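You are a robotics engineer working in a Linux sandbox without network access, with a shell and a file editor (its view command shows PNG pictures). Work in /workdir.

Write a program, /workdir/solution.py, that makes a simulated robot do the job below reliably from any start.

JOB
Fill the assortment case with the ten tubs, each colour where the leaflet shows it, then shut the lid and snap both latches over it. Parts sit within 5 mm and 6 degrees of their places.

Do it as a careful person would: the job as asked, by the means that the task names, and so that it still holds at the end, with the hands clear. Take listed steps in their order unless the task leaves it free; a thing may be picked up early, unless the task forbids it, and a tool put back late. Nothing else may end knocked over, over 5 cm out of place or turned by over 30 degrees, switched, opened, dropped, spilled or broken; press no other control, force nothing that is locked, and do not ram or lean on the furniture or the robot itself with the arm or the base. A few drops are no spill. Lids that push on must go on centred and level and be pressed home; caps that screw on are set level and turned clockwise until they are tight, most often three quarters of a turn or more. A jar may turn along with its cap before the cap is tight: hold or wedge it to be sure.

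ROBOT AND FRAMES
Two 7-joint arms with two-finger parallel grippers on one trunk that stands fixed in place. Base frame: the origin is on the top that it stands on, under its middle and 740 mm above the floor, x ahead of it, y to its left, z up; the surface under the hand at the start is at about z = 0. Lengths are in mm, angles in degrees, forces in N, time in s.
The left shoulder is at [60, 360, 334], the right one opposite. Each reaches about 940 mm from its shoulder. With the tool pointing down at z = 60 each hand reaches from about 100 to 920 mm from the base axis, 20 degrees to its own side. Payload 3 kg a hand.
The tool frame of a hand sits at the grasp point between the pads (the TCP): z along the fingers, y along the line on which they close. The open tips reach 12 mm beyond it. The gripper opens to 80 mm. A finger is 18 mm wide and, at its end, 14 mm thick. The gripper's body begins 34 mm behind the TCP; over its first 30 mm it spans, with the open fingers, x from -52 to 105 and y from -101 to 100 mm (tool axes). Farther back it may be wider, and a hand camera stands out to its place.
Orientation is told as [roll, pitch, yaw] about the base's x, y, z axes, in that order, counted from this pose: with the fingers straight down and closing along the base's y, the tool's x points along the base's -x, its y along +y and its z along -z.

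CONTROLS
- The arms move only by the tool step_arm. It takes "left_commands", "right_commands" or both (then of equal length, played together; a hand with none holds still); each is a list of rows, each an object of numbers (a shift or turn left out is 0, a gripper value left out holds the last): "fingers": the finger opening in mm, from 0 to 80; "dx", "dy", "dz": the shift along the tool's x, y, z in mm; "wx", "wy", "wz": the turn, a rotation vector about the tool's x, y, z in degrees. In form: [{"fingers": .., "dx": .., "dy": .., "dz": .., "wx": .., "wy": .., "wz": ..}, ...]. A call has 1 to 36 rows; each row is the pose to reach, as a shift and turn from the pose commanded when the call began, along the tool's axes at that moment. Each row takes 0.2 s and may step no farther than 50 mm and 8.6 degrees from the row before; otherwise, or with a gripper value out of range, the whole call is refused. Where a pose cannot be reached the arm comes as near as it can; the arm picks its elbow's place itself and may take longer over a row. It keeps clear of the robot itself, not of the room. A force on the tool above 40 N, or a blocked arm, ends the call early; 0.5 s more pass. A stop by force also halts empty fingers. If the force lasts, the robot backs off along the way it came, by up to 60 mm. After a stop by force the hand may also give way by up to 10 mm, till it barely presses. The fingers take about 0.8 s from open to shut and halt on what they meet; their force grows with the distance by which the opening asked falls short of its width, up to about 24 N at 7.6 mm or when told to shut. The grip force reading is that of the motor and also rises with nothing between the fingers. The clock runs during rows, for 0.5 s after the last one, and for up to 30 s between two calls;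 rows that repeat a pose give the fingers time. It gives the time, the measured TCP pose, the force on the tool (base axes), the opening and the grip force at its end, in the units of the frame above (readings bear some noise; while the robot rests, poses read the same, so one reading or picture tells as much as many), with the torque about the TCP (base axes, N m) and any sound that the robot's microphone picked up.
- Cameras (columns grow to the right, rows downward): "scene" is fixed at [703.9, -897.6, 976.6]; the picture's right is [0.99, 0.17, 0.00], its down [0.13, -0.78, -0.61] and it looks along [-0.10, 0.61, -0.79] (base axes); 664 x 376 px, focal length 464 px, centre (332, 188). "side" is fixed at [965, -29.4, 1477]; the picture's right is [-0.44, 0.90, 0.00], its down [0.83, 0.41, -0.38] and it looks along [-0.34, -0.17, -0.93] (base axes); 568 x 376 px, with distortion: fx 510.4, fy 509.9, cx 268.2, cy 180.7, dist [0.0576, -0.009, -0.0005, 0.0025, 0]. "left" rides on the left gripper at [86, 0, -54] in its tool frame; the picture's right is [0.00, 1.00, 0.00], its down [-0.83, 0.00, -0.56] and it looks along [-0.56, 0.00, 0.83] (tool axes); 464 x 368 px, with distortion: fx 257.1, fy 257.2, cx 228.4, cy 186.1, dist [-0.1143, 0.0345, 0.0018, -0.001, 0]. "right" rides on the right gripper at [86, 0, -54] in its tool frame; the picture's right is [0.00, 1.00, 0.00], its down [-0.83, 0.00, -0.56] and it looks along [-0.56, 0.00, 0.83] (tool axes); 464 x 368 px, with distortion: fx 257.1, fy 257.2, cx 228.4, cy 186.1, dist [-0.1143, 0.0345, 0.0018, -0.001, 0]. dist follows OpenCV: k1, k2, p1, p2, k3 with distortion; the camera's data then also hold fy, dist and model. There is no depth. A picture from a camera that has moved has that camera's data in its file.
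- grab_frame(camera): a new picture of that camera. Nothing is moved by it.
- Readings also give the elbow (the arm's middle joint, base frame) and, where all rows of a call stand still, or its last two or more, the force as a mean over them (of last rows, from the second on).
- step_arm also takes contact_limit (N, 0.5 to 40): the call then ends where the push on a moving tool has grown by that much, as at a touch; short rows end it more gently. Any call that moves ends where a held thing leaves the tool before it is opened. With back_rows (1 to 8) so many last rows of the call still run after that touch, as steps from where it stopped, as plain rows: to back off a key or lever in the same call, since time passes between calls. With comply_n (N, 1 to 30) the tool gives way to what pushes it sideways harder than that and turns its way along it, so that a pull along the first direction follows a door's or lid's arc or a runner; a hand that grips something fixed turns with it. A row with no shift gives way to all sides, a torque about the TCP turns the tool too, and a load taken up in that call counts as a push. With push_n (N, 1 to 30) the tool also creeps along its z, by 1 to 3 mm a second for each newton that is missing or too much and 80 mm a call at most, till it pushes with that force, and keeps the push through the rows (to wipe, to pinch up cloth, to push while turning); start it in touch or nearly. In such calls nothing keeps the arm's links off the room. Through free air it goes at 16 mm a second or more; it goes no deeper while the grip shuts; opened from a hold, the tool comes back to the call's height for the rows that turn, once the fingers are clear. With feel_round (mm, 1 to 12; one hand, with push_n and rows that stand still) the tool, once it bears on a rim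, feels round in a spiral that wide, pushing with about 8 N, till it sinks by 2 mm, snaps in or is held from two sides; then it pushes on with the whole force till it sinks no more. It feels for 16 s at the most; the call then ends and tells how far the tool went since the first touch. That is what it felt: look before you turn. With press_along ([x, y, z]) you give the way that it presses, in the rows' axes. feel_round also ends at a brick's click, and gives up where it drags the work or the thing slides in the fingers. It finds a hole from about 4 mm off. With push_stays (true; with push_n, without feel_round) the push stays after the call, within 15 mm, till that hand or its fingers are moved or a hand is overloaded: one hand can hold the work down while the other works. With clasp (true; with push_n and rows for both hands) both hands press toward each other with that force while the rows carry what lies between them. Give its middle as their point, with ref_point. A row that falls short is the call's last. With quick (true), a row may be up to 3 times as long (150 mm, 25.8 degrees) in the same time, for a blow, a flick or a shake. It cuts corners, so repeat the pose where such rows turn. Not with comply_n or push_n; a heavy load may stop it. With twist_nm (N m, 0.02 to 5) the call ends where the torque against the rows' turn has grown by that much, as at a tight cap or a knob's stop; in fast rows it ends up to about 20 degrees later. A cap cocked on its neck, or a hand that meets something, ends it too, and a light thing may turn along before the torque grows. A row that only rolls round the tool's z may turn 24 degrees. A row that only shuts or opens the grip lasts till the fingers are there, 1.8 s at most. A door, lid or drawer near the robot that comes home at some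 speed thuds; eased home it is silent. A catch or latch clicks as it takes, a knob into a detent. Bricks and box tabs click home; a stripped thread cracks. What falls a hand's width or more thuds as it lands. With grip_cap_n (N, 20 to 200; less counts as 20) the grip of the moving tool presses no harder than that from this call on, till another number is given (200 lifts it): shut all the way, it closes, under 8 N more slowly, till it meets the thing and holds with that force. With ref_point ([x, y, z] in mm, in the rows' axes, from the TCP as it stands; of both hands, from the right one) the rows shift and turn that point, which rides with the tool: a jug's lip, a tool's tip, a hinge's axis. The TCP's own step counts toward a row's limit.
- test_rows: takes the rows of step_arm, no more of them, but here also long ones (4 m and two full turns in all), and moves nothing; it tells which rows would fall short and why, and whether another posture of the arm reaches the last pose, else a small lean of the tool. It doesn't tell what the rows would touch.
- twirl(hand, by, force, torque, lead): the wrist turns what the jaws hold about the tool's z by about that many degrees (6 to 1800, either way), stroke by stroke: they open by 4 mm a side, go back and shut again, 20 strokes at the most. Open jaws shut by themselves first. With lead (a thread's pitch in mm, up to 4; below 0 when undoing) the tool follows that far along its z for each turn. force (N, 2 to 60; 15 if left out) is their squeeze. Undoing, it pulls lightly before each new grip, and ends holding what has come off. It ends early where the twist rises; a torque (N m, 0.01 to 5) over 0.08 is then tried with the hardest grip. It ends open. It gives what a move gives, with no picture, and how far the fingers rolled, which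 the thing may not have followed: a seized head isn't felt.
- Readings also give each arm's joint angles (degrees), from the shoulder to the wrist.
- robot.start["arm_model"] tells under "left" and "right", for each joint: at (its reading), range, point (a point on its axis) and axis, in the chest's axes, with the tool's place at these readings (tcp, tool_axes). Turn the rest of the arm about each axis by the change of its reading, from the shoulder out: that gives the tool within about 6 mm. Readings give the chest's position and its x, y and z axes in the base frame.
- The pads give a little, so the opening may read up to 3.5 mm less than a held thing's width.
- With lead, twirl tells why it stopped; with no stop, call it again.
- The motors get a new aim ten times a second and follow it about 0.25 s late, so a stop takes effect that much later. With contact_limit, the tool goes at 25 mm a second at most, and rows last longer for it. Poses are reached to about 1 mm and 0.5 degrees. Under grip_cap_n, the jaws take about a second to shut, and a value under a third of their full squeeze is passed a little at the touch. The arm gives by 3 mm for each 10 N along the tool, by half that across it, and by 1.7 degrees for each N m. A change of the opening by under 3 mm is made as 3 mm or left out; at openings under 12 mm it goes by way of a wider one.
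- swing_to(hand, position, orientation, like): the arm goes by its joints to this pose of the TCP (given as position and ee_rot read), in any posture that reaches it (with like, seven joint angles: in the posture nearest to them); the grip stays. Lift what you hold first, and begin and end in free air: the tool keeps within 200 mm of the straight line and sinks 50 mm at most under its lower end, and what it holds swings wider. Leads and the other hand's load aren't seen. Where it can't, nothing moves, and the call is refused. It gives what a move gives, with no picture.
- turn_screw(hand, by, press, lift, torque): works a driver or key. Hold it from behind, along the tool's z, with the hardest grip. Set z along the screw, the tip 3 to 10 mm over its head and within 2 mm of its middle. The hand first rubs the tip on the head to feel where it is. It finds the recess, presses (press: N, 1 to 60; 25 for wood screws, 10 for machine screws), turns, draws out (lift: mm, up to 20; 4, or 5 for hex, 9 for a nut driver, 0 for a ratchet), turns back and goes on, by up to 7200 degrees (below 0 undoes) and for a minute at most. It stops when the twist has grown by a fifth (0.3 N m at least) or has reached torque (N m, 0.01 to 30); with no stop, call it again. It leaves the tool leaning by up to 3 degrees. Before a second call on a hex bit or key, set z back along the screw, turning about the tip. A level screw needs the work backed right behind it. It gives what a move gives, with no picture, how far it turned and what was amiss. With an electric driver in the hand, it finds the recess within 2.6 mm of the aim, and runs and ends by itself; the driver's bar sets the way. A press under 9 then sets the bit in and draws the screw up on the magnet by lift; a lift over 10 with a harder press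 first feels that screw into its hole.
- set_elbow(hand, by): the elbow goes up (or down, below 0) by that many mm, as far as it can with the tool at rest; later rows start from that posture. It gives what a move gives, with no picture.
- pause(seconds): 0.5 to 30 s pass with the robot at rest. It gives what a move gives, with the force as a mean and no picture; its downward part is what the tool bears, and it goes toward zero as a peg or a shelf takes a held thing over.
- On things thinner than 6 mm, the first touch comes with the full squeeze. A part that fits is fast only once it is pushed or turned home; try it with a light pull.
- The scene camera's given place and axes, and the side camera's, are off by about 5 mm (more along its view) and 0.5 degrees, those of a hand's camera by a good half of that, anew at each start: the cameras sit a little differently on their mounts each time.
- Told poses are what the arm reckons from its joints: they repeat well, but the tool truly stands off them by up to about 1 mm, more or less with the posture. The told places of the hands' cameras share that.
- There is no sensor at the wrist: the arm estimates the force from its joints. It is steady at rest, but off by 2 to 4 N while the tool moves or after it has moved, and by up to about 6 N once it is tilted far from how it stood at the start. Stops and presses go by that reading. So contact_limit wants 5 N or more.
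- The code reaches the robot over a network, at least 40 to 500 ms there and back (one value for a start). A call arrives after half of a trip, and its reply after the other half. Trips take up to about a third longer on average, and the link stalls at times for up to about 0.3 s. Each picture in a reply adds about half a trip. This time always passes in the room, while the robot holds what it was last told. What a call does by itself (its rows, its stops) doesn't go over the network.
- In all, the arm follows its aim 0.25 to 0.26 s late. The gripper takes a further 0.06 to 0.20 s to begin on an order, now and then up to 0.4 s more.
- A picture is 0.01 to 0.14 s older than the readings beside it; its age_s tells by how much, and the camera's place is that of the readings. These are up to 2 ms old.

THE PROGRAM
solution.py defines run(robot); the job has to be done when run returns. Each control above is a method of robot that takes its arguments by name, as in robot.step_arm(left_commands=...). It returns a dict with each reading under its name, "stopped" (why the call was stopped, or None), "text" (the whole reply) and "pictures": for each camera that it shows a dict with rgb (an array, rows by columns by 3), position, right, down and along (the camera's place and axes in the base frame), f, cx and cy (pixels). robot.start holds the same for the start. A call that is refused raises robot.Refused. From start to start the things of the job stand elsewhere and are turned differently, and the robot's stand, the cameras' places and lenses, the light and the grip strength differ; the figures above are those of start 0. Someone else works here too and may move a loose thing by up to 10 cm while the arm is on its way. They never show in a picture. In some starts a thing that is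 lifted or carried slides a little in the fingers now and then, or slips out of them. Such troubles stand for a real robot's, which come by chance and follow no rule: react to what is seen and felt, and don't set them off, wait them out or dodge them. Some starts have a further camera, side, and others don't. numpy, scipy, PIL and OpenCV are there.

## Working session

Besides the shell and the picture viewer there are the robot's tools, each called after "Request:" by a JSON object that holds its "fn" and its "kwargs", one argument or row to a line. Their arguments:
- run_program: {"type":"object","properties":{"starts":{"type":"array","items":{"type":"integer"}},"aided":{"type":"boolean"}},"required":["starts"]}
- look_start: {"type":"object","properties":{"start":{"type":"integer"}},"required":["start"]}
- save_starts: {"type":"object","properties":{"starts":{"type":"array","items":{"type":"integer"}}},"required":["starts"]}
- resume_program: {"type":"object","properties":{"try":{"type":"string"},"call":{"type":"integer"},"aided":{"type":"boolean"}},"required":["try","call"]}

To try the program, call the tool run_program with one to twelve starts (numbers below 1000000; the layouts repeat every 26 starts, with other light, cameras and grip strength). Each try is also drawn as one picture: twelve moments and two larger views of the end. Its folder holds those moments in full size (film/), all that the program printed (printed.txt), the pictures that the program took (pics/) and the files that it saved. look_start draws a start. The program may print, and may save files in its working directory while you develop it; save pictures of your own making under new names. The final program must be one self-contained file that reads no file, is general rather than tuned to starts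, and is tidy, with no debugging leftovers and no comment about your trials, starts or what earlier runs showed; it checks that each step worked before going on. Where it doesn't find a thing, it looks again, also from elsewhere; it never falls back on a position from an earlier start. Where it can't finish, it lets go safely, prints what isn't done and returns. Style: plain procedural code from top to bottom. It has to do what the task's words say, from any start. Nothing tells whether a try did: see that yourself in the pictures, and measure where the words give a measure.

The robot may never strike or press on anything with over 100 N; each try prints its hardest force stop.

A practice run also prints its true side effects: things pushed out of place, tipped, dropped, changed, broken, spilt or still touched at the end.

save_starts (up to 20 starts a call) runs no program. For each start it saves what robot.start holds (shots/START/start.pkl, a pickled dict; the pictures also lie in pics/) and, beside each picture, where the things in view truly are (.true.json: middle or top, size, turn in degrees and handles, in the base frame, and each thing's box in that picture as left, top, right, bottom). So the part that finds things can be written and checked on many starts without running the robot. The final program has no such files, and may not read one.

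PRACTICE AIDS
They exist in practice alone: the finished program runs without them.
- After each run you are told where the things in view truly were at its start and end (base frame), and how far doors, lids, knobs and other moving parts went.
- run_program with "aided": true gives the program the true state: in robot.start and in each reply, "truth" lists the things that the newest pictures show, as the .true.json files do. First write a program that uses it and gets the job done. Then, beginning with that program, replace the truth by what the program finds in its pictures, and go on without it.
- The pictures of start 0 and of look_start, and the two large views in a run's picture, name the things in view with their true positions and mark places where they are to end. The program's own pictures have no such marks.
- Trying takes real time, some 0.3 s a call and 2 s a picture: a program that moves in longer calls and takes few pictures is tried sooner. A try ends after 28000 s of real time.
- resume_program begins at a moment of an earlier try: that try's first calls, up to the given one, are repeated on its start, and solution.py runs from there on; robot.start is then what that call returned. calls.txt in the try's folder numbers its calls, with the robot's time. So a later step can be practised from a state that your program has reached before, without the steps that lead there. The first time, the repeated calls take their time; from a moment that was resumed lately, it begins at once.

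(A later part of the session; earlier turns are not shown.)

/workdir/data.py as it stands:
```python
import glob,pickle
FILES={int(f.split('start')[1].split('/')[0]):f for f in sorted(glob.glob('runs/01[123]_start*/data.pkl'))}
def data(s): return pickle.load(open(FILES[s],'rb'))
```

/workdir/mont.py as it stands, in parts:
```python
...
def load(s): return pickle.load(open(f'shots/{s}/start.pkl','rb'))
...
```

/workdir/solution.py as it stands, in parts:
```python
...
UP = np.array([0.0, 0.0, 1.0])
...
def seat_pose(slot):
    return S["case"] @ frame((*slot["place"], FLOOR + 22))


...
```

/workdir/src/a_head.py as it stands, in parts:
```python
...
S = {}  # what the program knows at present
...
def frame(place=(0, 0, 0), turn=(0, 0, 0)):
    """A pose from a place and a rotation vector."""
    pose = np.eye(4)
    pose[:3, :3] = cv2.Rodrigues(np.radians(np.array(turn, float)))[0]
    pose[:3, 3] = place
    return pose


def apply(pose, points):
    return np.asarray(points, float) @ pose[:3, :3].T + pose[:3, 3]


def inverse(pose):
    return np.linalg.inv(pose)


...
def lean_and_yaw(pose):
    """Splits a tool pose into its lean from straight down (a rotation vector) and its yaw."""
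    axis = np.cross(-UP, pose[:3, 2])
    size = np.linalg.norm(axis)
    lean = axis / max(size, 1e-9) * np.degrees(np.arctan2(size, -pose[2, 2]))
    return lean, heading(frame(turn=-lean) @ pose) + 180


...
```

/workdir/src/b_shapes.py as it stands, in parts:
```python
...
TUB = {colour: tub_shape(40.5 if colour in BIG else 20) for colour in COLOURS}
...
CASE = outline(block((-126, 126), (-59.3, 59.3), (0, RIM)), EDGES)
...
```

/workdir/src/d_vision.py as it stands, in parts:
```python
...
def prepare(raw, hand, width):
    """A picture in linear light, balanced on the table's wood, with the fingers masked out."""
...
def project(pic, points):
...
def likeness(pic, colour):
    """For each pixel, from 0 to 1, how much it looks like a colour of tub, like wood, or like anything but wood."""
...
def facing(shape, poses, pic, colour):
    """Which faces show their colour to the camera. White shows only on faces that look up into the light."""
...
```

```bash
cd /workdir; cat tile.py zoom.py; sed -n 1,60p tv.py; ls runs/013_start9/pics | head -50; cat runs/013_start9/calls.txt | sed -n 1,45p | cut -c1-150
```

```text
import sys,cv2,numpy as np
out,k,cols=sys.argv[1],float(sys.argv[2]),int(sys.argv[3])
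ims=[cv2.imread(f) for f in sys.argv[4:]]
ims=[cv2.resize(i,None,fx=k,fy=k,interpolation=cv2.INTER_CUBIC if k>=1 else cv2.INTER_AREA) for i in ims]
H=max(i.shape[0] for i in ims);W=max(i.shape[1] for i in ims)
rows=(len(ims)+cols-1)//cols
m=np.zeros((H*rows,W*cols,3),np.uint8)
for n,i in enumerate(ims): m[n//cols*H:n//cols*H+i.shape[0],n%cols*W:n%cols*W+i.shape[1]]=i
cv2.imwrite(out,m)
import sys,cv2
src,x0,y0,x1,y1,k,out=sys.argv[1],*map(int,sys.argv[2:7]),sys.argv[7]
im=cv2.imread(src)[y0:y1,x0:x1]
cv2.imwrite(out,cv2.resize(im,None,fx=k,fy=k,interpolation=cv2.INTER_CUBIC))
import sys,time,glob,pickle,types
for f in sorted(glob.glob('src/[a-y]_*.py')): exec(compile(open(f).read(),f,'exec'))
from data import *
np.set_printoptions(suppress=True,linewidth=200,precision=1)
def draw(pic,items,k=2):
    im=(np.clip(pic['light']/3,0,1)**(1/2.2)*255).astype(np.uint8)[...,::-1]*(0.6+0.4*pic['clear'][...,None]); im=cv2.resize(im.astype(np.uint8),None,fx=k,fy=k,interpolation=cv2.INTER_CUBIC)
    for sh,T in items:
        vis=facing(sh,T[None],pic,'')[0]; C=apply(T,sh['corners'])
        for a,b,l,r in sh['edges']:
            if vis[l] or vis[r]:
                uv=project(pic,C[a]+np.linspace(0,1,8)[:,None]*(C[b]-C[a])); cv2.polylines(im,[np.round((uv*k+(k-1)/2)*16).astype(np.int32)],False,(255,0,255),1,cv2.LINE_AA,4)
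    return im
def setup(s):
    d=data(s); P=[]
    S.clear(); S.update(wood={},eye={h:np.eye(4) for h in HANDS},mount={p['hand']:inverse(p['tool'])@told_pose(p['pic']) for p in d['pics']},tubs=[],slots=[],held=None,leaflet=None,case=None,lid=108,latches={x:65 for x in LATCH_X})
    for p in d['pics']:
        q=prepare(p['pic'],p['hand'],80); q['tag']=p['tag']; P.append(q)
    return d,P
def case_truth(d):
    c=[t for t in d['T'] if t['name']=='assortment case'][0]; return frame([*c['centre'][:2],0],(0,0,c['yaw']))@frame((0,2.7,0))
def report(d,pics):
    line=f"n={len(S['tubs'])}"
    for tub in S['tubs']:
        colour,T=tub['colour'],tub['pose']
        t=min((t for t in d['T'] if t['name']==colour+' tub'),key=lambda t:np.linalg.norm(T[:3,3]-t['centre']))
        e=np.linalg.norm(T[:3,3]-t['centre']); tilt=np.degrees(np.arccos(T[2,2])); q=quality(TUB[colour],T,showing(pics,T[:3,3]),colour)
        ye=(heading(T)-t['yaw']+90)%180-90 if t['tilt']<60 else 0
        if e>3.5 or abs(tilt-t['tilt'])>6 or abs(ye)>4 or q<.65: line+=f" {colour[0]}{e:.0f}/{tilt:.0f}vs{t['tilt']:.0f}/{ye:.0f}/{q:.2f}"
    return line
if __name__=='__main__':
  for s in (eval(sys.argv[1]) if len(sys.argv)>1 else FILES):
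    d,P=setup(s); t0=time.time(); sur=[p for p in P if p['tag']=='survey']
    S['case']=find_case(sur,TABLE); t1=time.time()
    r=find_leaflet([p for p in P if p['tag']=='leaflet']); t2=time.time()
    if r is None: print(s,'no leaflet'); continue
    S['leaflet'],S['slots']=r; t=[t for t in d['T'] if 'leaflet' in t['name']][0]; L=inverse(frame([*t['centre'][:2],0],(0,0,t['yaw']))@frame((0,-96.5,0)))@r[0]
    find_missing(sur,TABLE)
    for h in HANDS:
        ps=[p for p in P if p['hand']==h and p['tag'] in('survey','case')]
        lid=[masked(p,apply(S['case'],lid_solids(108))) for p in ps]
        S['case']=refine([case_thing(S['case'],ps)]+[(TUB[t['colour']],t['colour'],t['pose'],LOOSE,lid) for t in S['tubs'] if t['pose'][2,2]>.8],(7,4,3,2,2),h)[0][0]
    ps=[p for p in P if p['tag'] in('survey','case')]
    S['tubs']=[]; find_missing(ps,TABLE); E=inverse(case_truth(d))@S['case']; spots=find_spots(sur)
    print(s,'case',E[:3,3],round(heading(E),1),'leaf',L[:2,3],round(heading(L),1),''.join(x['colour'][0]+str(int(x['place'][0]/20)) for x in r[1]),report(d,ps),len(spots),'t',round(t1-t0,1),round(t2-t1,1),round(time.time()-t2,1))
    pickle.dump(dict({k:S[k] for k in('case','leaflet','slots','tubs','eye')},spots=spots),open(f'v/w{s}.pkl','wb'))
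000_left.json
000_left.png
000_right.json
000_right.png
000_scene.json
000_scene.png
000_side.json
000_side.png
007_right.json
007_right.png
010_right.json
010_right.png
012_right.json
012_right.png
016_right.json
016_right.png
021_left.json
021_left.png
023_left.json
023_left.png
025_left.json
025_left.png
028_left.json
028_left.png
030_left.json
030_left.png
034_left.json
034_left.png
036_left.json
036_left.png
039_left.json
039_left.png
045_right.json
045_right.png
048_right.json
048_right.png
050_right.json
050_right.png
054_right.json
054_right.png
063_right.json
063_right.png
067_right.json
067_right.png
073_right.json
073_right.png
076_right.json
076_right.png
080_right.json
080_right.png
1 1.1 s step_arm
2 2.7 s step_arm
3 6.6 s step_arm
4 9.0 s step_arm
5 10.6 s step_arm
6 10.8 s grab_frame
7 12.4 s step_arm
8 12.6 s grab_frame
9 14.3 s step_arm
10 14.4 s grab_frame
11 16.8 s step_arm
12 18.4 s step_arm
13 18.6 s grab_frame
14 22.1 s step_arm
15 23.0 s step_arm
16 26.5 s step_arm
17 26.6 s grab_frame
18 28.2 s step_arm
19 28.4 s grab_frame
20 30.0 s step_arm
21 30.2 s grab_frame
22 37.9 s step_arm
23 38.0 s grab_frame
24 40.3 s step_arm
25 40.5 s grab_frame
26 51.1 s step_arm
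27 52.0 s step_arm
28 52.1 s grab_frame
29 55.4 s step_arm
30 55.5 s grab_frame
31 58.8 s step_arm
32 58.9 s grab_frame
33 65.4 s step_arm
34 66.2 s step_arm
35 69.3 s step_arm
36 70.2 s step_arm
37 70.3 s grab_frame
38 73.5 s step_arm
39 73.7 s grab_frame
40 76.9 s step_arm
41 77.1 s grab_frame
42 91.5 s step_arm
43 92.3 s step_arm
44 92.5 s grab_frame
45 94.1 s step_arm
```

```bash
cd /workdir; cat > rl.py <<'EOF'
import sys,time,glob,pickle,types,os,copy
for f in sorted(glob.glob('/workdir/src/[a-y]_*.py')): exec(compile(open(f).read(),f,'exec'))
np.set_printoptions(suppress=True,linewidth=200,precision=1)
class Run:
    def __init__(s,name):
        s.dir='/workdir/runs/'+name; d=pickle.load(open(s.dir+'/states.pkl','rb')); s.states=d['states']; s.end=d['end']; s.spots=d['spots']
        fs=sorted((f for f in glob.glob(s.dir+'/pics/*.png') if not os.path.basename(f).startswith('000')),key=lambda f:int(os.path.basename(f).split('_')[0]))
        s.files=dict(zip(s.states,fs))
        if len(fs)!=len(s.states): print('pics',len(fs),'states',len(s.states))
    def use(s,n):
        S.clear(); S.update(copy.deepcopy(s.states[n]['S'])); S['spots']=s.spots
    def pic(s,n):
        st=s.states[n]; raw=dict(st['raw'],rgb=np.ascontiguousarray(cv2.imread(s.files[n])[...,::-1]))
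        p=prepare(raw,st['hand'],st['width']); p['n']=n; p['rgb']=raw['rgb']; return p
    def truth(s,n): return s.states[n]['truth']
def case_truth(T):
    c=[t for t in T if t['name']=='assortment case'][0]; return frame([*c['centre'][:2],0],(0,0,c['yaw']))@frame((0,2.7,0))
def draw(pic,items,k=2,dim=True):
    im=(pic['rgb'][...,::-1]*((0.6+0.4*pic['clear'][...,None]) if dim else 1)).astype(np.uint8); im=cv2.resize(im,None,fx=k,fy=k,interpolation=cv2.INTER_CUBIC)
    for it in items:
        sh,T=it[:2]; col=it[2] if len(it)>2 else (255,0,255)
        vis=facing(sh,T[None],pic,'')[0]; C=apply(T,sh['corners'])
        for a,b,l,r in sh['edges']:
            if vis[l] or vis[r]:
                uv=project(pic,C[a]+np.linspace(0,1,8)[:,None]*(C[b]-C[a])); cv2.polylines(im,[np.round((uv*k+(k-1)/2)*16).astype(np.int32)],False,col,1,cv2.LINE_AA,4)
    return im
def crop(im,pic,place,r,k):
    c=(project(pic,np.array(place))*k).astype(int); im=cv2.copyMakeBorder(im,r,r,r,r,cv2.BORDER_CONSTANT); c=np.clip(c,0,np.array(im.shape[1::-1])-2*r)
    return im[c[1]:c[1]+2*r,c[0]:c[0]+2*r]
def tile(out,ims,cols):
    H=max(i.shape[0] for i in ims);W=max(i.shape[1] for i in ims); m=np.zeros((H*((len(ims)+cols-1)//cols),W*cols,3),np.uint8)
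    for n,i in enumerate(ims): m[n//cols*H:n//cols*H+i.shape[0],n%cols*W:n%cols*W+i.shape[1]]=i
    cv2.imwrite(out,m)
EOF
cat > x1.py <<'EOF'
from rl import *
R=Run('013_start9'); print(list(R.states)[:20]); R.use(44)
ims=[]
for n in (28,30,32,37,39,41):
    p=R.pic(n); T=case_truth(R.truth(41)); ims.append(draw(p,[(CASE,S['case']),(CASE,T,(0,255,0))],1.5))
    print(n,p['hand'],p['tool'][:3,3],lean_and_yaw(p['tool']))
tile('v/a.png',ims,3)
EOF
python3 x1.py
```

```text
[6, 8, 10, 13, 17, 19, 21, 23, 25, 28, 30, 32, 37, 39, 41, 44, 51, 54, 59, 61]
28 left [ 386.5 -215.2  280.2] (array([ 0.1, 10. , -0. ]), np.float64(359.78524074628785))
30 left [ 455.5 -146.4  280.6] (array([10. , -0.2,  0. ]), np.float64(270.0395639991475))
32 left [ 525.  -214.1  280.8] (array([ 0.1, -9.9,  0. ]), np.float64(180.17158241035798))
37 right [ 385.4 -216.7  281.6] (array([ 0.1, 10.2, -0. ]), np.float64(0.19205151404551657))
39 right [ 453.2 -284.9  280.6] (array([-10.1,  -0. ,   0. ]), np.float64(89.75031185145757))
41 right [ 521.  -216.2  281.1] (array([ -0.1, -10. ,   0. ]), np.float64(179.95569188749027))
```

View /workdir/v/a.png

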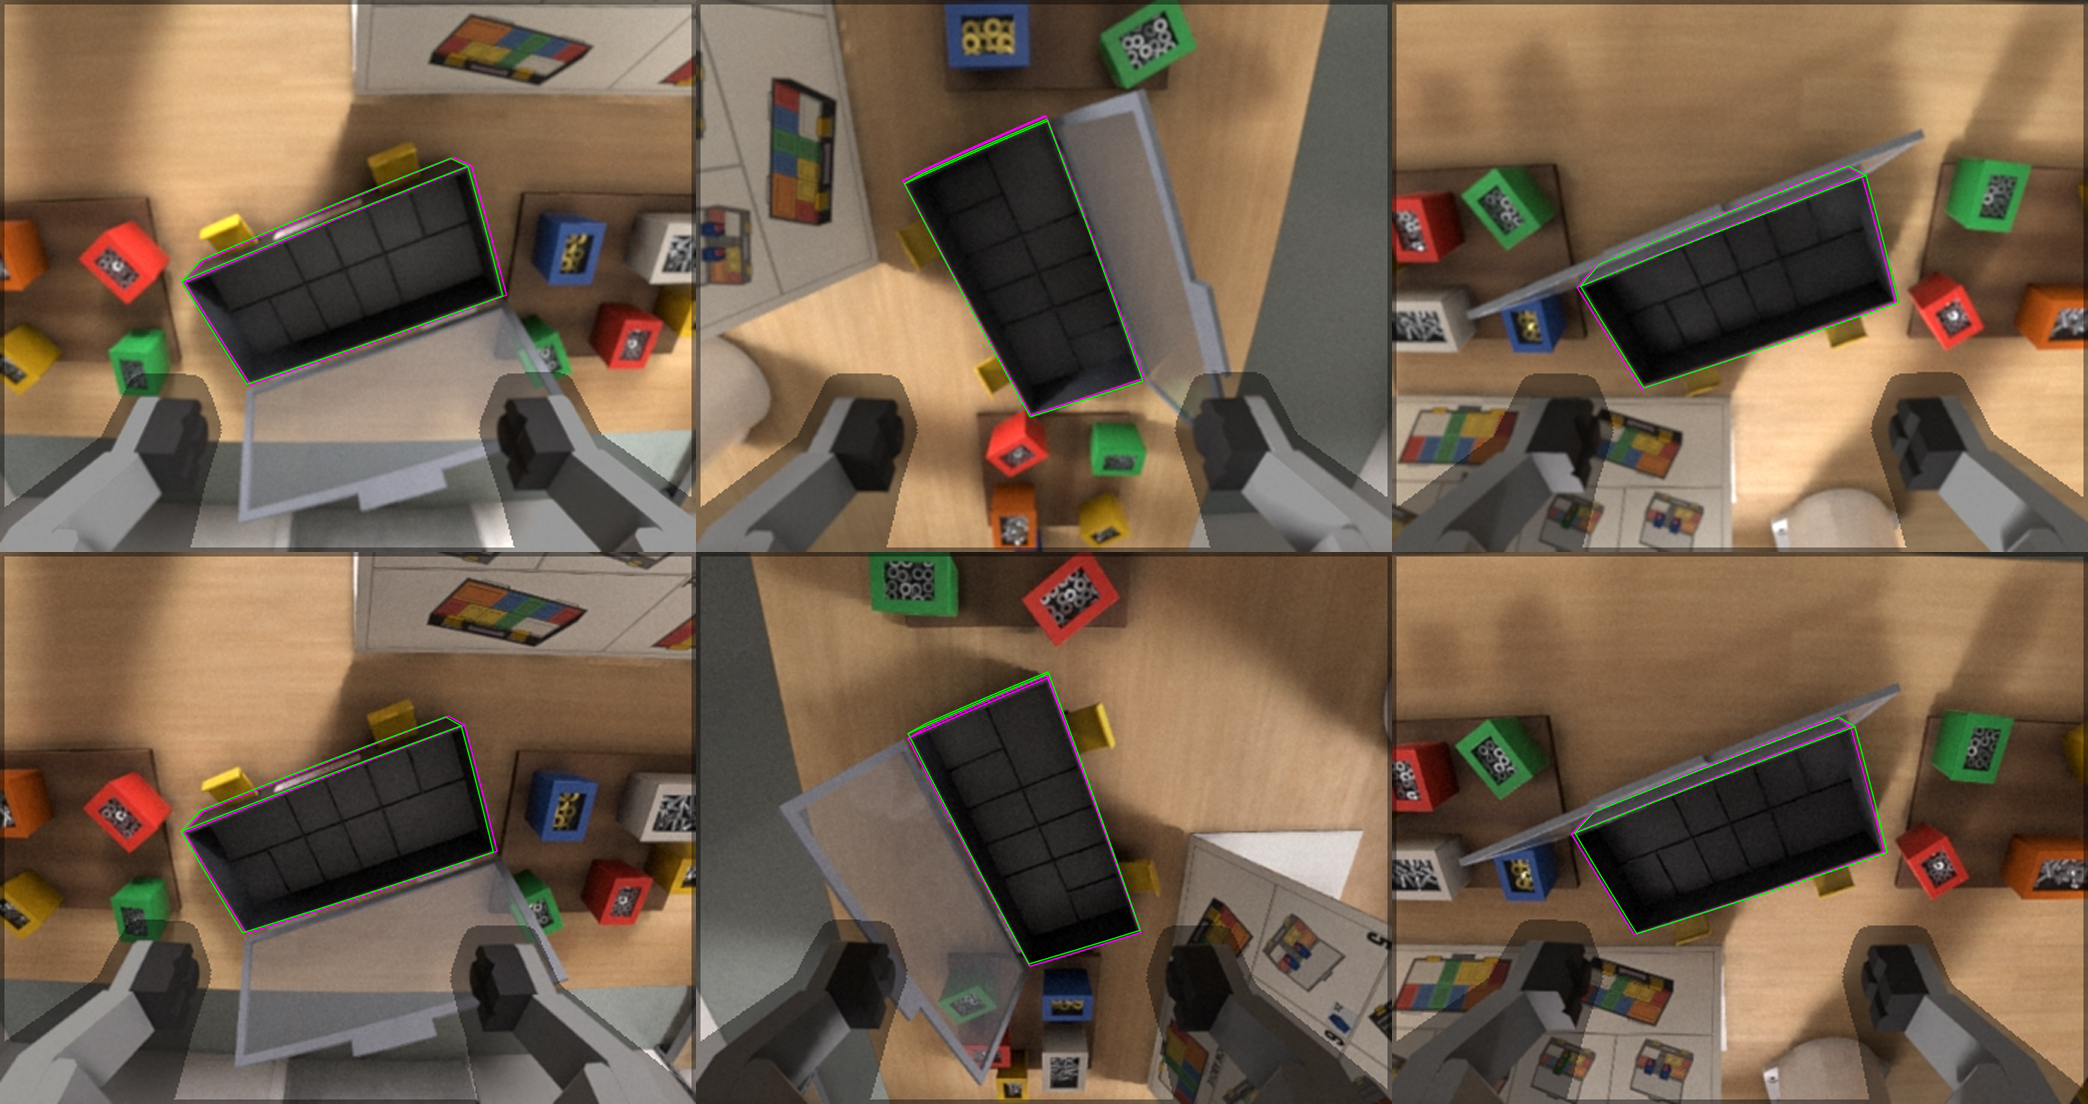

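```bash
cd /workdir; grep -v SHORT runs/013_start0/log.txt | cut -c1-170 | sed 's/the force on the tool changed.*//' | head -150
```

```text
   2     3s  sweep (530, 0)
  40    78s survey = True case [ 467.6 -158.2] 88.3 err[-0.3 -0.4] 0.3 eye [array([-0.3,  0.9,  0.2,  0.2,  0.1, -0.2]), array([-0.9, -0.9,  3.3,  0.4, -0.1,  0.5])] miss
  40    78s search = missing []
  40    78s move_tub orange [ 480.7 -551.3   33.9] tilt2 err[-0.3 -0.3 -0.1] tilt0 right cost25 w55 at[ 0.  0. 23.] -> [-82.  28.]
  43    88s   refit = q0.95 moved[0.5 0.5 0.5][ 1.7 -0.2 -0.1] orange [ 481.1 -551.8   34.3] tilt0 err[ 0.1 -0.8  0.3] tilt0
  45    93s   feel = left 0.7 F[-0.9 -1.2  0.6]
  47    97s  take = True w54.2
  50   101s   locate_case = True q0.98 case [ 467.6 -157.4] 88.4 err[ 0.5 -0.3] 0.4
  50   101s   refit = q0.98 moved[-0.5 -0.5  0.4][0.2 0.3 0.3] orange [ 543.5 -160.1  229.3] tilt20 err[0.5 0.9 0.3] tilt20
  53   106s   refit = q0.99 moved[-0.2  0.1 -0.1][-0.1  0.1  0.3] orange [ 447.9 -237.8   92.9] tilt28 err[-0.1  0.2  0.9] tilt29
  55   110s   feel = left 0.4 F[-1.  -1.5 -1.1] low18
  57   113s  put_in = True
  58   113s   refit = q0.86 moved[ 1.   1.2 -2.2][-0.5  0.2 -0. ] orange [ 436.1 -237.5   28. ] tilt1 err[ 0.1  0.5 -0. ] tilt0
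  58   113s  check_seat = True
  58   113s move_tub white [472.  144.6  33.8] tilt1 err[ 0.  -0.4 -0.2] tilt0 right cost8 w55 at[ 0.  0. 17.] -> [ 82. -28.]
  61   118s   refit = q1.00 moved[-1.3 -0.4  0.2][-0.   1.3  0.3] white [471.7 145.9  33.9] tilt0 err[-0.3  0.9 -0.1] tilt0
  63   122s   feel = left 0.6 F[-0.2 -0.3  0.8]
  65   127s  take = True w54.8
  67   130s   locate_case = True q0.95 case [ 467.4 -157.7] 88.2 err[ 0.2 -0.1] 0.2
  67   130s   refit = q0.66 moved[-2.3 -0.8  0.9][-0.3 -1.5 -0.6] white [ 547.5 -158.2  235.7] tilt21 err[ 2.5  0.8 -0.3] tilt20
  70   135s   refit = q0.66 moved[2.2 0.1 0. ][-0.2  1.4  0.8] white [498.7 -78.4  86.6] tilt5 err[-0.3  0.6  0.6] tilt5
  72   138s   feel = left 0.4 F[-1.  -0.3 -1.1] low28
  74   141s  put_in = True
  75   141s   refit = q0.97 moved[-0.7  1.1 -2.3][-0.3 -0.3  1.4] white [496.9 -77.2  27.8] tilt0 err[-0.1  0.8 -0.2] tilt0
  75   141s  check_seat = True
  75   141s move_tub red [ 606.1 -299.6   22.8] tilt1 err[0.1 0.4 0.8] tilt0 right cost4 w40 at[ 0.  0. 17.] -> [-102.5  -28. ]
  77   145s   refit = q0.95 moved[ 0.5 -0.  -0.7][ 1.  -0.3 -0. ] red [ 606.  -299.2   22.1] tilt0 err[0.  0.8 0.1] tilt0
  79   150s   feel = left 1.1 F[-0.1 -0.4  2.5]
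  81   154s  take = True w39.8
  83   156s   locate_case = True q0.97 case [ 467.6 -157.8] 88.1 err[ 0.2 -0.3] 0.1
  83   156s   refit = q0.83 moved[0.6 0.1 0.3][ 0.  -0.   0.1] red [ 546.6 -159.2  236.4] tilt10 err[-0.4  0.8  0.4] tilt10
  86   159s   refit = q0.86 moved[ 0.  -0.1 -0.1][-0.1  0.   0. ] red [ 491.6 -260.8   84.3] tilt0 err[0.6 0.2 0.3] tilt0
  88   160s    STOP stopped in row 11 (right hand): 
  88   163s   feel = left 6.0 F[-0.9 -0.2  2.4] low26
  90   166s  put_in = True
  91   166s   refit = q0.91 moved[ 0.   0.1 -2.3][-4.6 -0.7  0.7] red [ 492.2 -261.1   27.8] tilt5 err[ 1.2  0.9 -0.2] tilt0
  95   171s   refit = q0.87 moved[-1.1  1.4 -1.2][0.7 2.6 0.8] red [ 490.8 -262.1   28.9] tilt3 err[-0.2 -0.1  0.9] tilt0
  95   171s  check_seat = True
  95   171s move_tub red [568.  100.2  34. ] tilt2 err[ 0.   0.2 -0. ] tilt0 right cost5 w40 at[ 0.  0. 17.] -> [102.5  28. ]
  97   175s   refit = q1.00 moved[-0.3 -0.7 -0.1][-1.4 -1.8 -0.3] red [567.3 100.6  33.8] tilt0 err[-0.7  0.6 -0.2] tilt0
  99   180s   feel = left 0.4 F[-0.1 -0.1  1.7]
 101   184s  take = True w39.8
 103   186s   locate_case = True q0.88 case [ 467.2 -157.9] 88.1 err[0.  0.1] 0.1
 103   186s   refit = q1.00 moved[-0.1  1.2  0.7][ 0.4  0.3 -0.5] red [ 434.6 -157.1  237.7] tilt31 err[-0.4 -0.1  0.7] tilt30
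 106   189s   refit = q0.90 moved[0.2 0.1 0.1][0.  0.4 0.1] red [442.  -54.3  85.2] tilt0 err[-0.   0.7  1.2] tilt0
 108   193s   feel = left 0.3 F[-0.3 -0.6  0.5] low28
 110   196s  put_in = True
 111   196s   refit = q0.98 moved[ 0.2  1.  -2.2][ 0.5 -0.   0.9] red [441.6 -54.3  27.6] tilt1 err[-0.4  0.7 -0.4] tilt0
 111   196s  check_seat = True
 111   196s move_tub yellow [ 550.7 -455.3   34. ] tilt1 err[-0.3  0.7  0. ] tilt0 right cost5 w40 at[ 0.  0. 17.] -> [-61.5 -28. ]
 114   203s   refit = q1.00 moved[ 0.3  0.4 -0.4][-0.5 -0.9 -0.1] yellow [ 551.  -455.5   33.6] tilt0 err[ 0.   0.5 -0.4] tilt0
 116   208s   feel = left 1.0 F[-1.1 -0.3  0.8]
 119   213s  take = False w55.9
 119   213s  search_near [ 550.7 -455.3   34. ]
 125   222s  search_near = missing [] yellow [ 471.1 -409.6   34.2] tilt1 err[0.1 0.4 0.2] tilt0
 125   222s move_tub yellow [566.1 189.7  34.2] tilt1 err[ 0.1 -0.3  0.2] tilt0 left cost2 w40 at[ 0.  0. 17.] -> [-20.5 -28. ]
 129   232s   refit = q1.00 moved[ 0.1  0.  -1. ][0.6 0.6 0.4] yellow [566.2 189.7  33.2] tilt0 err[ 0.2 -0.3 -0.8] tilt0
 131   237s   feel = left 1.0 F[-0.3  0.5 -0.9]
 133   240s  take = True w39.8
 136   244s   locate_case = True q0.90 case [ 466.7 -158.5] 88.0 err[-0.6  0.6] 0.0
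 136   244s   refit = q0.73 moved[ 0.6 -0.1  0.3][-0.9 -0.1 -0.3] yellow [ 429.8 -156.   235.1] tilt19 err[-1.2 -1.   0.1] tilt19
 139   247s   refit = q0.61 moved[ 0.3 -0.9 -1.5][1.7 0.5 0.7] yellow [ 492.6 -179.    83.1] tilt2 err[-1.4 -1.  -1.9] tilt0
 141   252s   feel = left 0.7 F[-1.9 -0.3 -0.9] low9
 143   255s  put_in = True
 144   255s   refit = q1.00 moved[ 1.4  0.6 -2.6][-0.2 -0.1 -0. ] yellow [ 493.4 -178.6   26.8] tilt0 err[-1.6 -0.6 -1.2] tilt0
 144   255s  check_seat = True
 144   255s move_tub yellow [ 471.1 -409.6   34.2] tilt1 err[0.1 0.4 0.2] tilt0 right cost8 w40 at[ 0.  0. 17.] -> [-61.5 -28. ]
 149   268s   refit = q1.00 moved[ 0.3  0.3 -0.6][-0.4 -1.1  0.5] yellow [ 471.5 -409.9   33.6] tilt0 err[ 0.5  0.1 -0.4] tilt0
 151   272s   feel = left 0.5 F[ 0.  -0.2  1.8]
 153   277s  take = True w39.8
 155   279s   locate_case = True q0.89 case [ 467.3 -157.7] 88.3 err[0.2 0. ] 0.3
 155   279s   refit = q1.00 moved[-0.5  0.6  0.9][ 0.6 -0.1  0. ] yellow [ 547.1 -160.9  235.2] tilt10 err[0.1 0.1 1.2] tilt10
 158   281s   refit = q0.94 moved[-0.1 -0.1  0. ][-0.1  0.5  0.1] yellow [ 492.4 -220.3   84.6] tilt1 err[0.4 0.7 0.6] tilt0
 160   285s   feel = left 0.4 F[-1.4 -0.3  0.2] low33
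 162   288s  put_in = True
 163   288s   refit = q0.83 moved[-0.2  0.3 -2.7][-0.1 -0.7 -0.2] yellow [ 493.1 -220.2   27.6] tilt1 err[ 0.1  0.8 -0.4] tilt0
 163   288s  check_seat = True
 163   288s move_tub blue [487.9  56.   33.5] tilt0 err[-0.1  0.  -0.5] tilt0 right cost6 w40 at[ 0.  0. 17.] -> [61.5 28. ]
 165   293s   refit = q1.00 moved[-0.   1.4 -0.5][ 0.7  0.3 -0.1] blue [487.2  57.3  33. ] tilt0 err[-0.8  1.3 -1. ] tilt0
 167   298s   feel = left 0.7 F[-1.2  0.5  1.2]
 169   302s  take = True w39.8
 172   305s   locate_case = True q0.71 case [ 467.2 -157.7] 88.2 err[0.3 0.1] 0.2
 172   305s   refit = q1.00 moved[ 0.1 -2.1  1.6][-0.3 -0.3 -0.7] blue [ 434.3 -156.1  239.4] tilt31 err[-0.7  0.9  1.4] tilt31
 175   308s   refit = q0.63 moved[-1.1  1.2 -2.2][5.5 0.1 2.7] blue [440.2 -96.4  82.5] tilt6 err[-0.8 -0.4 -1.5] tilt0
 177   312s   feel = left 0.2 F[-0.6  0.5  0.4] low28
 179   315s  put_in = True
 180   315s   refit = q1.00 moved[ 2.1 -3.3  2.2][-1.3 -1.6  0.3] blue [444.6 -93.3  32.2] tilt2 err[3.6 0.7 4.2] tilt0
 185   325s   refit = q0.80 moved[ 2.8 -0.2 -1. ][ 0.5 -2.5  0.4] blue [441.5 -92.5  29. ] tilt2 err[0.5 1.5 1. ] tilt0
 185   325s  check_seat = True
 185   325s move_tub blue [ 571.3 -546.8   33.9] tilt6 err[ 2.3 -0.8 -0.1] tilt0 right cost11 w40 at[ 0.  0. 17.] -> [-20.5  28. ]
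 188   332s   refit = q0.99 moved[-0.1  4.1 -0.8][ 7.1  0.4 -0.5] blue [ 567.3 -547.    32.6] tilt2 err[-1.7 -1.  -1.4] tilt0
 190   336s   feel = left 0.5 F[ 0.5 -0.2  1.3]
 192   340s  take = True w39.8
 195   344s   locate_case = True q0.75 case [ 467.3 -157.9] 88.2 err[-0. -0.] 0.2
 195   344s   refit = q0.92 moved[ 0.6 -2.3  2.2][-1.2 -1.6 -0.6] blue [ 434.  -155.6  239.9] tilt31 err[-0.   0.4  0.9] tilt31
 198   347s   refit = q0.69 moved[-0.7  1.2 -2.1][ 5.4 -1.2  2.4] blue [ 437.7 -177.    83.4] tilt5 err[-1.3  0.  -1.6] tilt1
 200   350s   feel = left 1.1 F[-1.5 -1.1  0.6] low29
 202   354s  put_in = True
 203   354s   refit = q1.00 moved[-0.2 -1.9 -1. ][-0.   0.2 -0.3] blue [ 440.6 -177.8   29.1] tilt0 err[0.6 0.2 1.1] tilt0
 203   354s  check_seat = True
 203   354s move_tub green [ 502.2 -336.5   29.5] tilt19 err[-0.8 -0.5 -0.5] tilt20 study
 203   354s  search_near [ 502.2 -336.5   29.5]
 210   367s  search_near = missing [] green [ 503.4 -336.4   30.3] tilt20 err[ 0.4 -0.4  0.3] tilt20
 210   367s move_tub green [606.9  18.5  34.8] tilt1 err[-0.1 -0.5  0.8] tilt0 right cost4 w40 at[ 0.  0. 17.] -> [ 20.5 -28. ]
 213   373s   refit = q1.00 moved[-0.7  2.8 -2.4][1.5 0.9 0.1] green [607.6  21.3  32.4] tilt2 err[ 0.6  2.3 -1.6] tilt0
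 215   378s   feel = left 0.9 F[-1.3 -0.3  1.4]
 217   382s  take = True w39.6
 219   386s   locate_case = True q0.72 case [ 467.6 -158.1] 88.1 err[-0.2 -0.3] 0.1
 219   386s   refit = q0.97 moved[-0.  -2.   2.8][-2.2 -0.3 -1. ] green [ 431.9 -157.9  239.4] tilt22 err[-0.1  0.1  1.4] tilt22
 222   388s   refit = q0.64 moved[-0.5  0.  -0.3][0.4 0.7 0.9] green [ 495.3 -138.4   84.9] tilt1 err[ 0.3 -0.4  0.9] tilt1
 224   392s   feel = left 0.6 F[-0.7 -0.8 -0.1] low33
 226   395s  put_in = True
 227   395s   refit = q0.93 moved[-0.9 -3.   5.1][-0.3  1.3  1.1] green [ 499.2 -139.5   35.2] tilt1 err[ 5.2 -0.5  7.2] tilt0
 231   405s   refit = q0.87 moved[ 1.3  3.3 -1. ][ 2.3 -4.1  1.5] green [ 493.  -137.2   29.1] tilt5 err[-1.   1.8  1.1] tilt0
 231   405s   press_home 
 233   408s     STOP stopped in row 8 (right hand): 
 233   410s    feel = left 4.8 F[-1.8 -0.9  2.4]
 240   424s   refit = q0.85 moved[ 0.9 -1.8  1.6][-4.1 -5.8 -0.2] green [ 498.1 -137.7   31.6] tilt7 err[1.1 2.3 3.6] tilt0
 240   424s   press_home 
 242   429s    feel = left 1.8 F[-1.3 -0.4  4.4]
 249   442s   refit = q0.90 moved[-0.6  2.3 -0. ][ 4.3 -2.8  0.2] green [ 493.9 -139.    30. ] tilt5 err[-2.1  1.   2. ] tilt0
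 249   442s  check_seat = False
 249   442s  search_near [ 496.7 -166.   229.9]
 255   453s  search_near = missing [] green [ 495.6 -140.4   28.7] tilt1 err[-0.4 -0.4  0.7] tilt0
 255   453s move_tub green [ 503.4 -336.4   30.3] tilt20 err[ 0.4 -0.4  0.3] tilt20 right cost4 w40 at[ 0.  0. 17.] -> spot
 257   460s   refit = q1.00 moved[-0.6  2.2 -2.7][ 1.9  0.5 -0.3] green [ 503.2 -335.1   27. ] tilt18 err[ 0.2  0.9 -3. ] tilt20
 259   464s   feel = left 0.9 F[-0.4  0.6  0.9]
 261   469s  take = True w39.6
 261   469s  set_down 
 263   472s   refit = q1.00 moved[-0.3 -2.3  2.4][-2.1 -0.2 -0.1] green [ 648.4 -641.8   90.6] tilt2 err[0.4 0.2 0.6] tilt2
 264   472s    STOP stopped in row 19 (right hand): 
 264   476s   feel = left 7.0 F[-1.2  0.  -0.2] low0
 266   479s  search_near [ 649.6 -640.2  117.9]
 272   489s  search_near = missing [] green [ 648.6 -642.    22.7] tilt1 err[ 0.6 -0.   0.7] tilt0
 272   489s move_tub green [ 648.6 -642.    22.7] tilt1 err[ 0.6 -0.   0.7] tilt0 right cost0 w40 at[ 0.  0. 17.] -> spot
 274   500s   refit = q0.99 moved[ 0.1 -2.1 -2.7][-2.7  0.8  0.3] green [ 649.4 -640.1   20. ] tilt2 err[ 1.4  1.9 -2. ] tilt0
 276   505s   feel = left 0.6 F[-0.1 -0.4  1.1]
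 278   509s  take = True w39.7
 278   509s  set_down 
 280   510s   refit = q1.00 moved[0.3 1.7 2.3][2.5 0.1 0.2] green [ 648.4 -641.    89.7] tilt3 err[-0.6 -0.   0.7] tilt3
 281   510s    STOP stopped in row 19 (right hand): 
 281   515s   feel = left 7.3 F[-0.8 -0.3  0.4] low1
 283   518s  search_near [ 650.  -640.   117.9]
 289   527s  search_near = missing [] green [ 649.2 -641.1   22.7] tilt1 err[ 0.2 -0.1  0.7] tilt0
 289   527s move_tub green [ 649.2 -641.1   22.7] tilt1 err[ 0.2 -0.1  0.7] tilt0 right cost0 w40 at[ 0.  0. 17.] -> spot
 291   538s   refit = q0.99 moved[ 0.1 -1.6 -2.2][-1.9  0.9  0.9] green [ 649.8 -639.6   20.4] tilt2 err[ 0.8  1.4 -1.6] tilt0
 293   543s   feel = left 1.2 F[-1.6 -0.7  1. ]
 295   547s  take = True w39.6
 295   547s  set_down 
 297   548s   refit = q1.00 moved[0.2 0.6 2.4][1.7 0.3 0.2] green [ 649.4 -640.2   89.3] tilt2 err[-0.6 -0.2  0.3] tilt2
```

```bash
cd /workdir; cat > x1.py <<'EOF'
from rl import *
R=Run('013_start0'); 
ims=[]
for n in (180,227,229,231,238,240):
    R.use(n); p=R.pic(n); print(n,S['case'][:3,3],p['tool'][:3,3])
    sl=[s for s in S['slots'] if s['colour']=='green' and s['place'][1]<0][0] if n>200 else [s for s in S['slots'] if s['colour']=='blue' and s['place'][0]>0][0]
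    k=2 if n in(180,227) else 4
    ims.append(crop(draw(p,[],k,False),p,seat_pose(sl)[:3,3]+UP*22,240,k))
tile('v/a.png',ims,3)
EOF
python3 x1.py; grep -n FLOOR runs/013_start0/solution.py | head -3
```

```text
180 [ 467.2 -157.7    2.1] [439.8 -93.5 149.7]
227 [ 467.6 -158.1    2.1] [ 494.7 -138.3  149. ]
229 [ 467.6 -158.1    2.1] [ 469.1 -137.7  229.2]
231 [ 467.6 -158.1    2.1] [ 496.8 -165.6  229.3]
238 [ 467.6 -158.1    2.1] [ 469.7 -138.5  229.1]
240 [ 467.6 -158.1    2.1] [ 495.8 -165.5  229.3]
140:FLOOR, RIM, LID_TOP = 6.0, 50.5, 55.5
194:    return S["case"] @ frame((*slot["place"], FLOOR + 22))
915:            edge = frame((slot["place"][0], slot["place"][1] - 24.3 + shift, FLOOR + rise), (roll, 0, 0))
```

View /workdir/v/a.png

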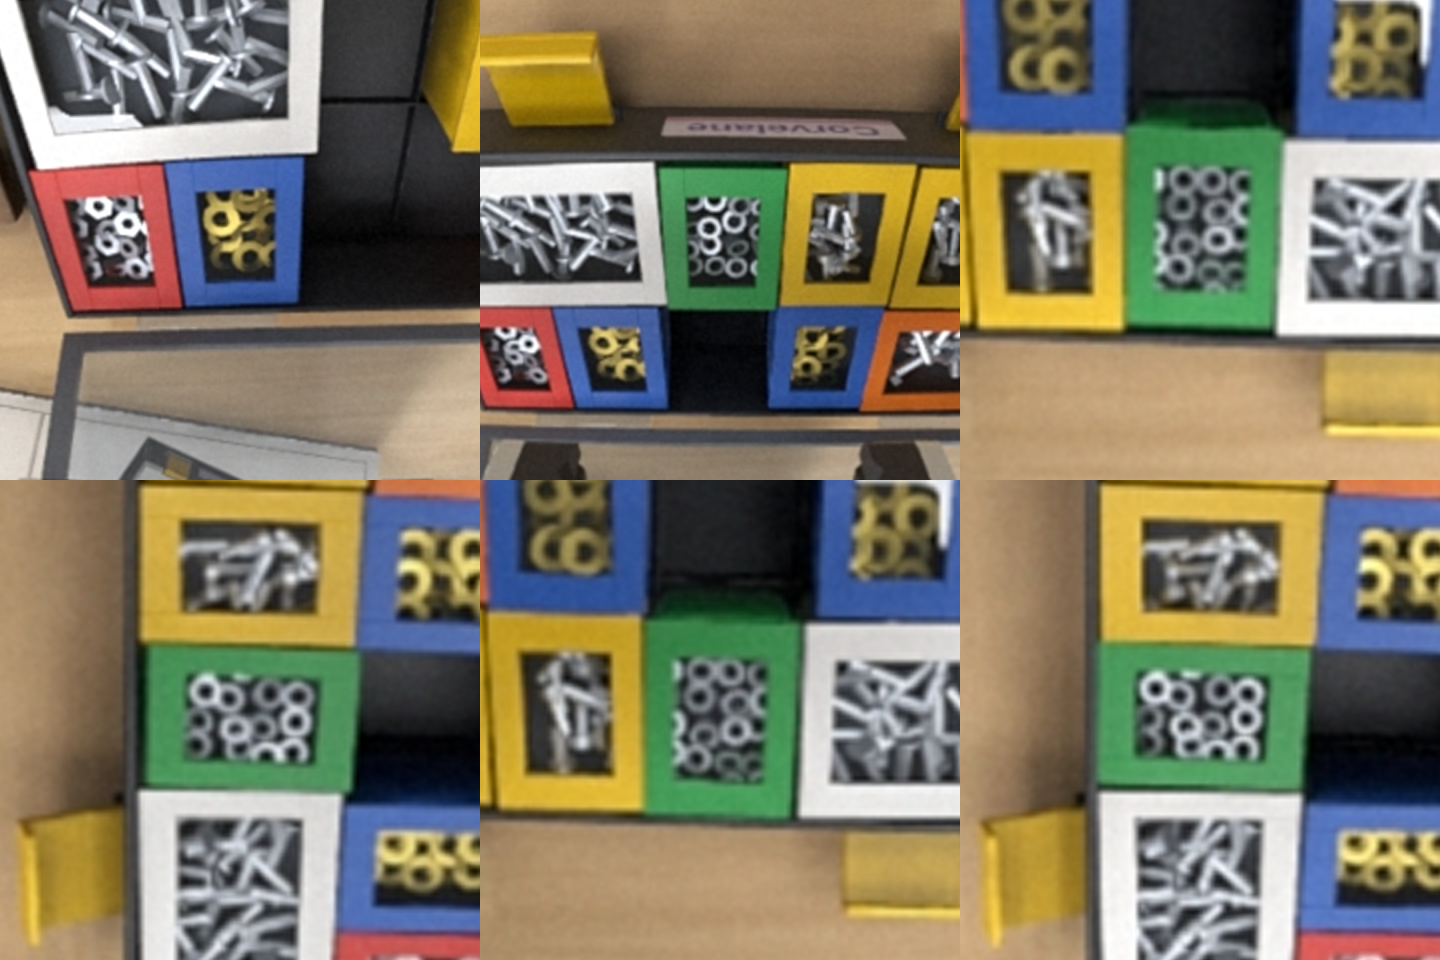

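```bash
cd /workdir; cat data.py; cat tc.py | head -40; python3 - <<'EOF'
from rl import *
for r in ('013_start0','013_start21','013_start9'):
    R=Run(r); n=list(R.states)[16]; print(r,R.states[n]['S']['case'][:3,3]); 
print([t for t in R.truth(n) if 'case' in t['name']])
EOF
cat runs/013_start0/printed.txt | head
```

```text
import glob,pickle
FILES={int(f.split('start')[1].split('/')[0]):f for f in sorted(glob.glob('runs/01[123]_start*/data.pkl'))}
def data(s): return pickle.load(open(FILES[s],'rb'))
from tv import *
import pickle
from collections import defaultdict
np.set_printoptions(precision=2)
def eye6(h): return np.r_[S['eye'][h][:3,3],turn_of(S['eye'][h])]
def things(C,found):
    lid=[(p,C) for p in OPEN_LID]
    return [open_case(C,[(TUB[c],T) for c,T in found])]+[(TUB[c],c,T,LOOSE,lid) for c,T in found]
res=defaultdict(list); diffs=defaultdict(list); save={}
for s in FILES:
    d,P=setup(s); C,found=pickle.load(open(f'v/f{s}.pkl','rb'))
    found=[(c,T) for c,T in found if T[2,2]>.8]
    for h in HANDS:
        mine=[p for p in P if p['hand']==h and p['tag']!='leaflet']; part=[p for p in mine if p['tag']!='tub']
        out={}
        for name,th,ps in (('case',things(C,found)[:1],part),('both',things(C,found),part),('all',things(C,found),mine)):
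            S['eye'][h]=np.eye(4); r=refine(th,ps,(7,4,3,2,2),h); out[name]=eye6(h)
        save[s,h]=(S['eye'][h],r[0][0],[(c,x[0]) for (c,_),x in zip(found,r[1:])])
        for k in ('case','both'): diffs[k].append(out[k]-out['all'])
        diffs['all'].append(out['all'])
        for (sh,col,_,_,hid),(T,_) in zip(th,r):
            if col=='case': diffs['casepos'].append((inverse(case_truth(d))@T)[:3,3])
            elif T[2,2]>.99:
                t=min(d['T'],key=lambda t:np.linalg.norm(T[:3,3]-t['centre'])); diffs['tubpos'].append(T[:3,3]-t['centre'])
            for p in mine:
                pts,pull,off,w=edge_marks(sh,T,p,col,2,hid); L=abs(apply(inverse(T),pts))
                if col=='case': key=np.where(L[:,2]<1,'bot',np.where(L[:,2]>50,'top','ver')); ax=np.where(L[:,0]>125.9,'end','front')
                else:
                    z=apply(inverse(T),pts)[:,2]; a=sh['corners'][6,0]
                    key=np.where(z<-21.9,'bot',np.where(z<21.9,'ver',np.where((L[:,0]<a-5)&(L[:,1]<20),'win','top'))); ax=np.where(np.isin(L[:,0].round(1),abs(sh['corners'][:,0]).round(1)),'x','y')
                near=pixels_per_mm(p,T[:3,3])>.85
                for k,a,o,pl in zip(key,ax,off,pull): res['case' if col=='case' else 'white' if col=='white' else 'tub',str(k),str(a),bool(near)].append(o)
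pickle.dump(save,open('v/cal.pkl','wb'))
for k,v in diffs.items(): print(k,'mean',np.mean(v,0),'sd',np.std(v,0),'max',abs(np.array(v)).max(0))
for k in sorted(res):
    if len(res[k])>300: print(k,len(res[k]),np.percentile(res[k],[25,50,75]))
013_start0 [ 467.6 -157.4    2. ]
013_start21 [ 487.6 -175.3    0.7]
013_start9 [ 452.3 -214.     0.5]
[{'name': 'assortment case', 'centre': [450.0, -218.0, 26.0], 'size': [253.0, 125.0, 51.0], 'yaw': -68.0, 'tilt': 0, 'foot_top_z': [0.0, 51.0]}, {'name': 'case lid', 'centre': [528.0, -186.0, 113.0], 'moves': 'turns', 'axis': [-0.38, 0.93, 0.0], 'pivot': [509.0, -193.0, 53.0], 'now': 108.0, 'shut_open': [0.0, 108.0]}, {'name': 'left case latch', 'centre': [352.0, -176.0, 35.0], 'moves': 'turns', 'axis': [0.38, -0.93, 0.0], 'pivot': [366.0, -171.0, 27.0], 'now': 65.0, 'shut_open': [0.0, 65.0]}, {'name': 'right case latch', 'centre': [408.0, -315.0, 35.0], 'moves': 'turns', 'axis': [0.38, -0.93, 0.0], 'pivot': [423.0, -310.0, 27.0], 'now': 65.0, 'shut_open': [0.0, 65.0]}]
Not done: tubs not seated (green, green); the lid and the latches are open.
```

```bash
cd /workdir; cat > x1.py <<'EOF'
from rl import *
ims=[]
for r,ns in (('013_start0',(172,175,222,139)),('013_start9',(96,99,125,51))):
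  R=Run(r)
  for n in ns:
    R.use(n); p=R.pic(n); h=S['held']; T=p['tool']@inverse(h['grip'])
    im=draw(p,[(TUB[h['colour']],T)],1); ims.append(im)
    L=likeness(p,h['colour']); ims.append(cv2.cvtColor((L*255).astype(np.uint8),cv2.COLOR_GRAY2BGR))
tile('v/a.png',ims,4)
EOF
python3 x1.py
```

```text
(no output)
```

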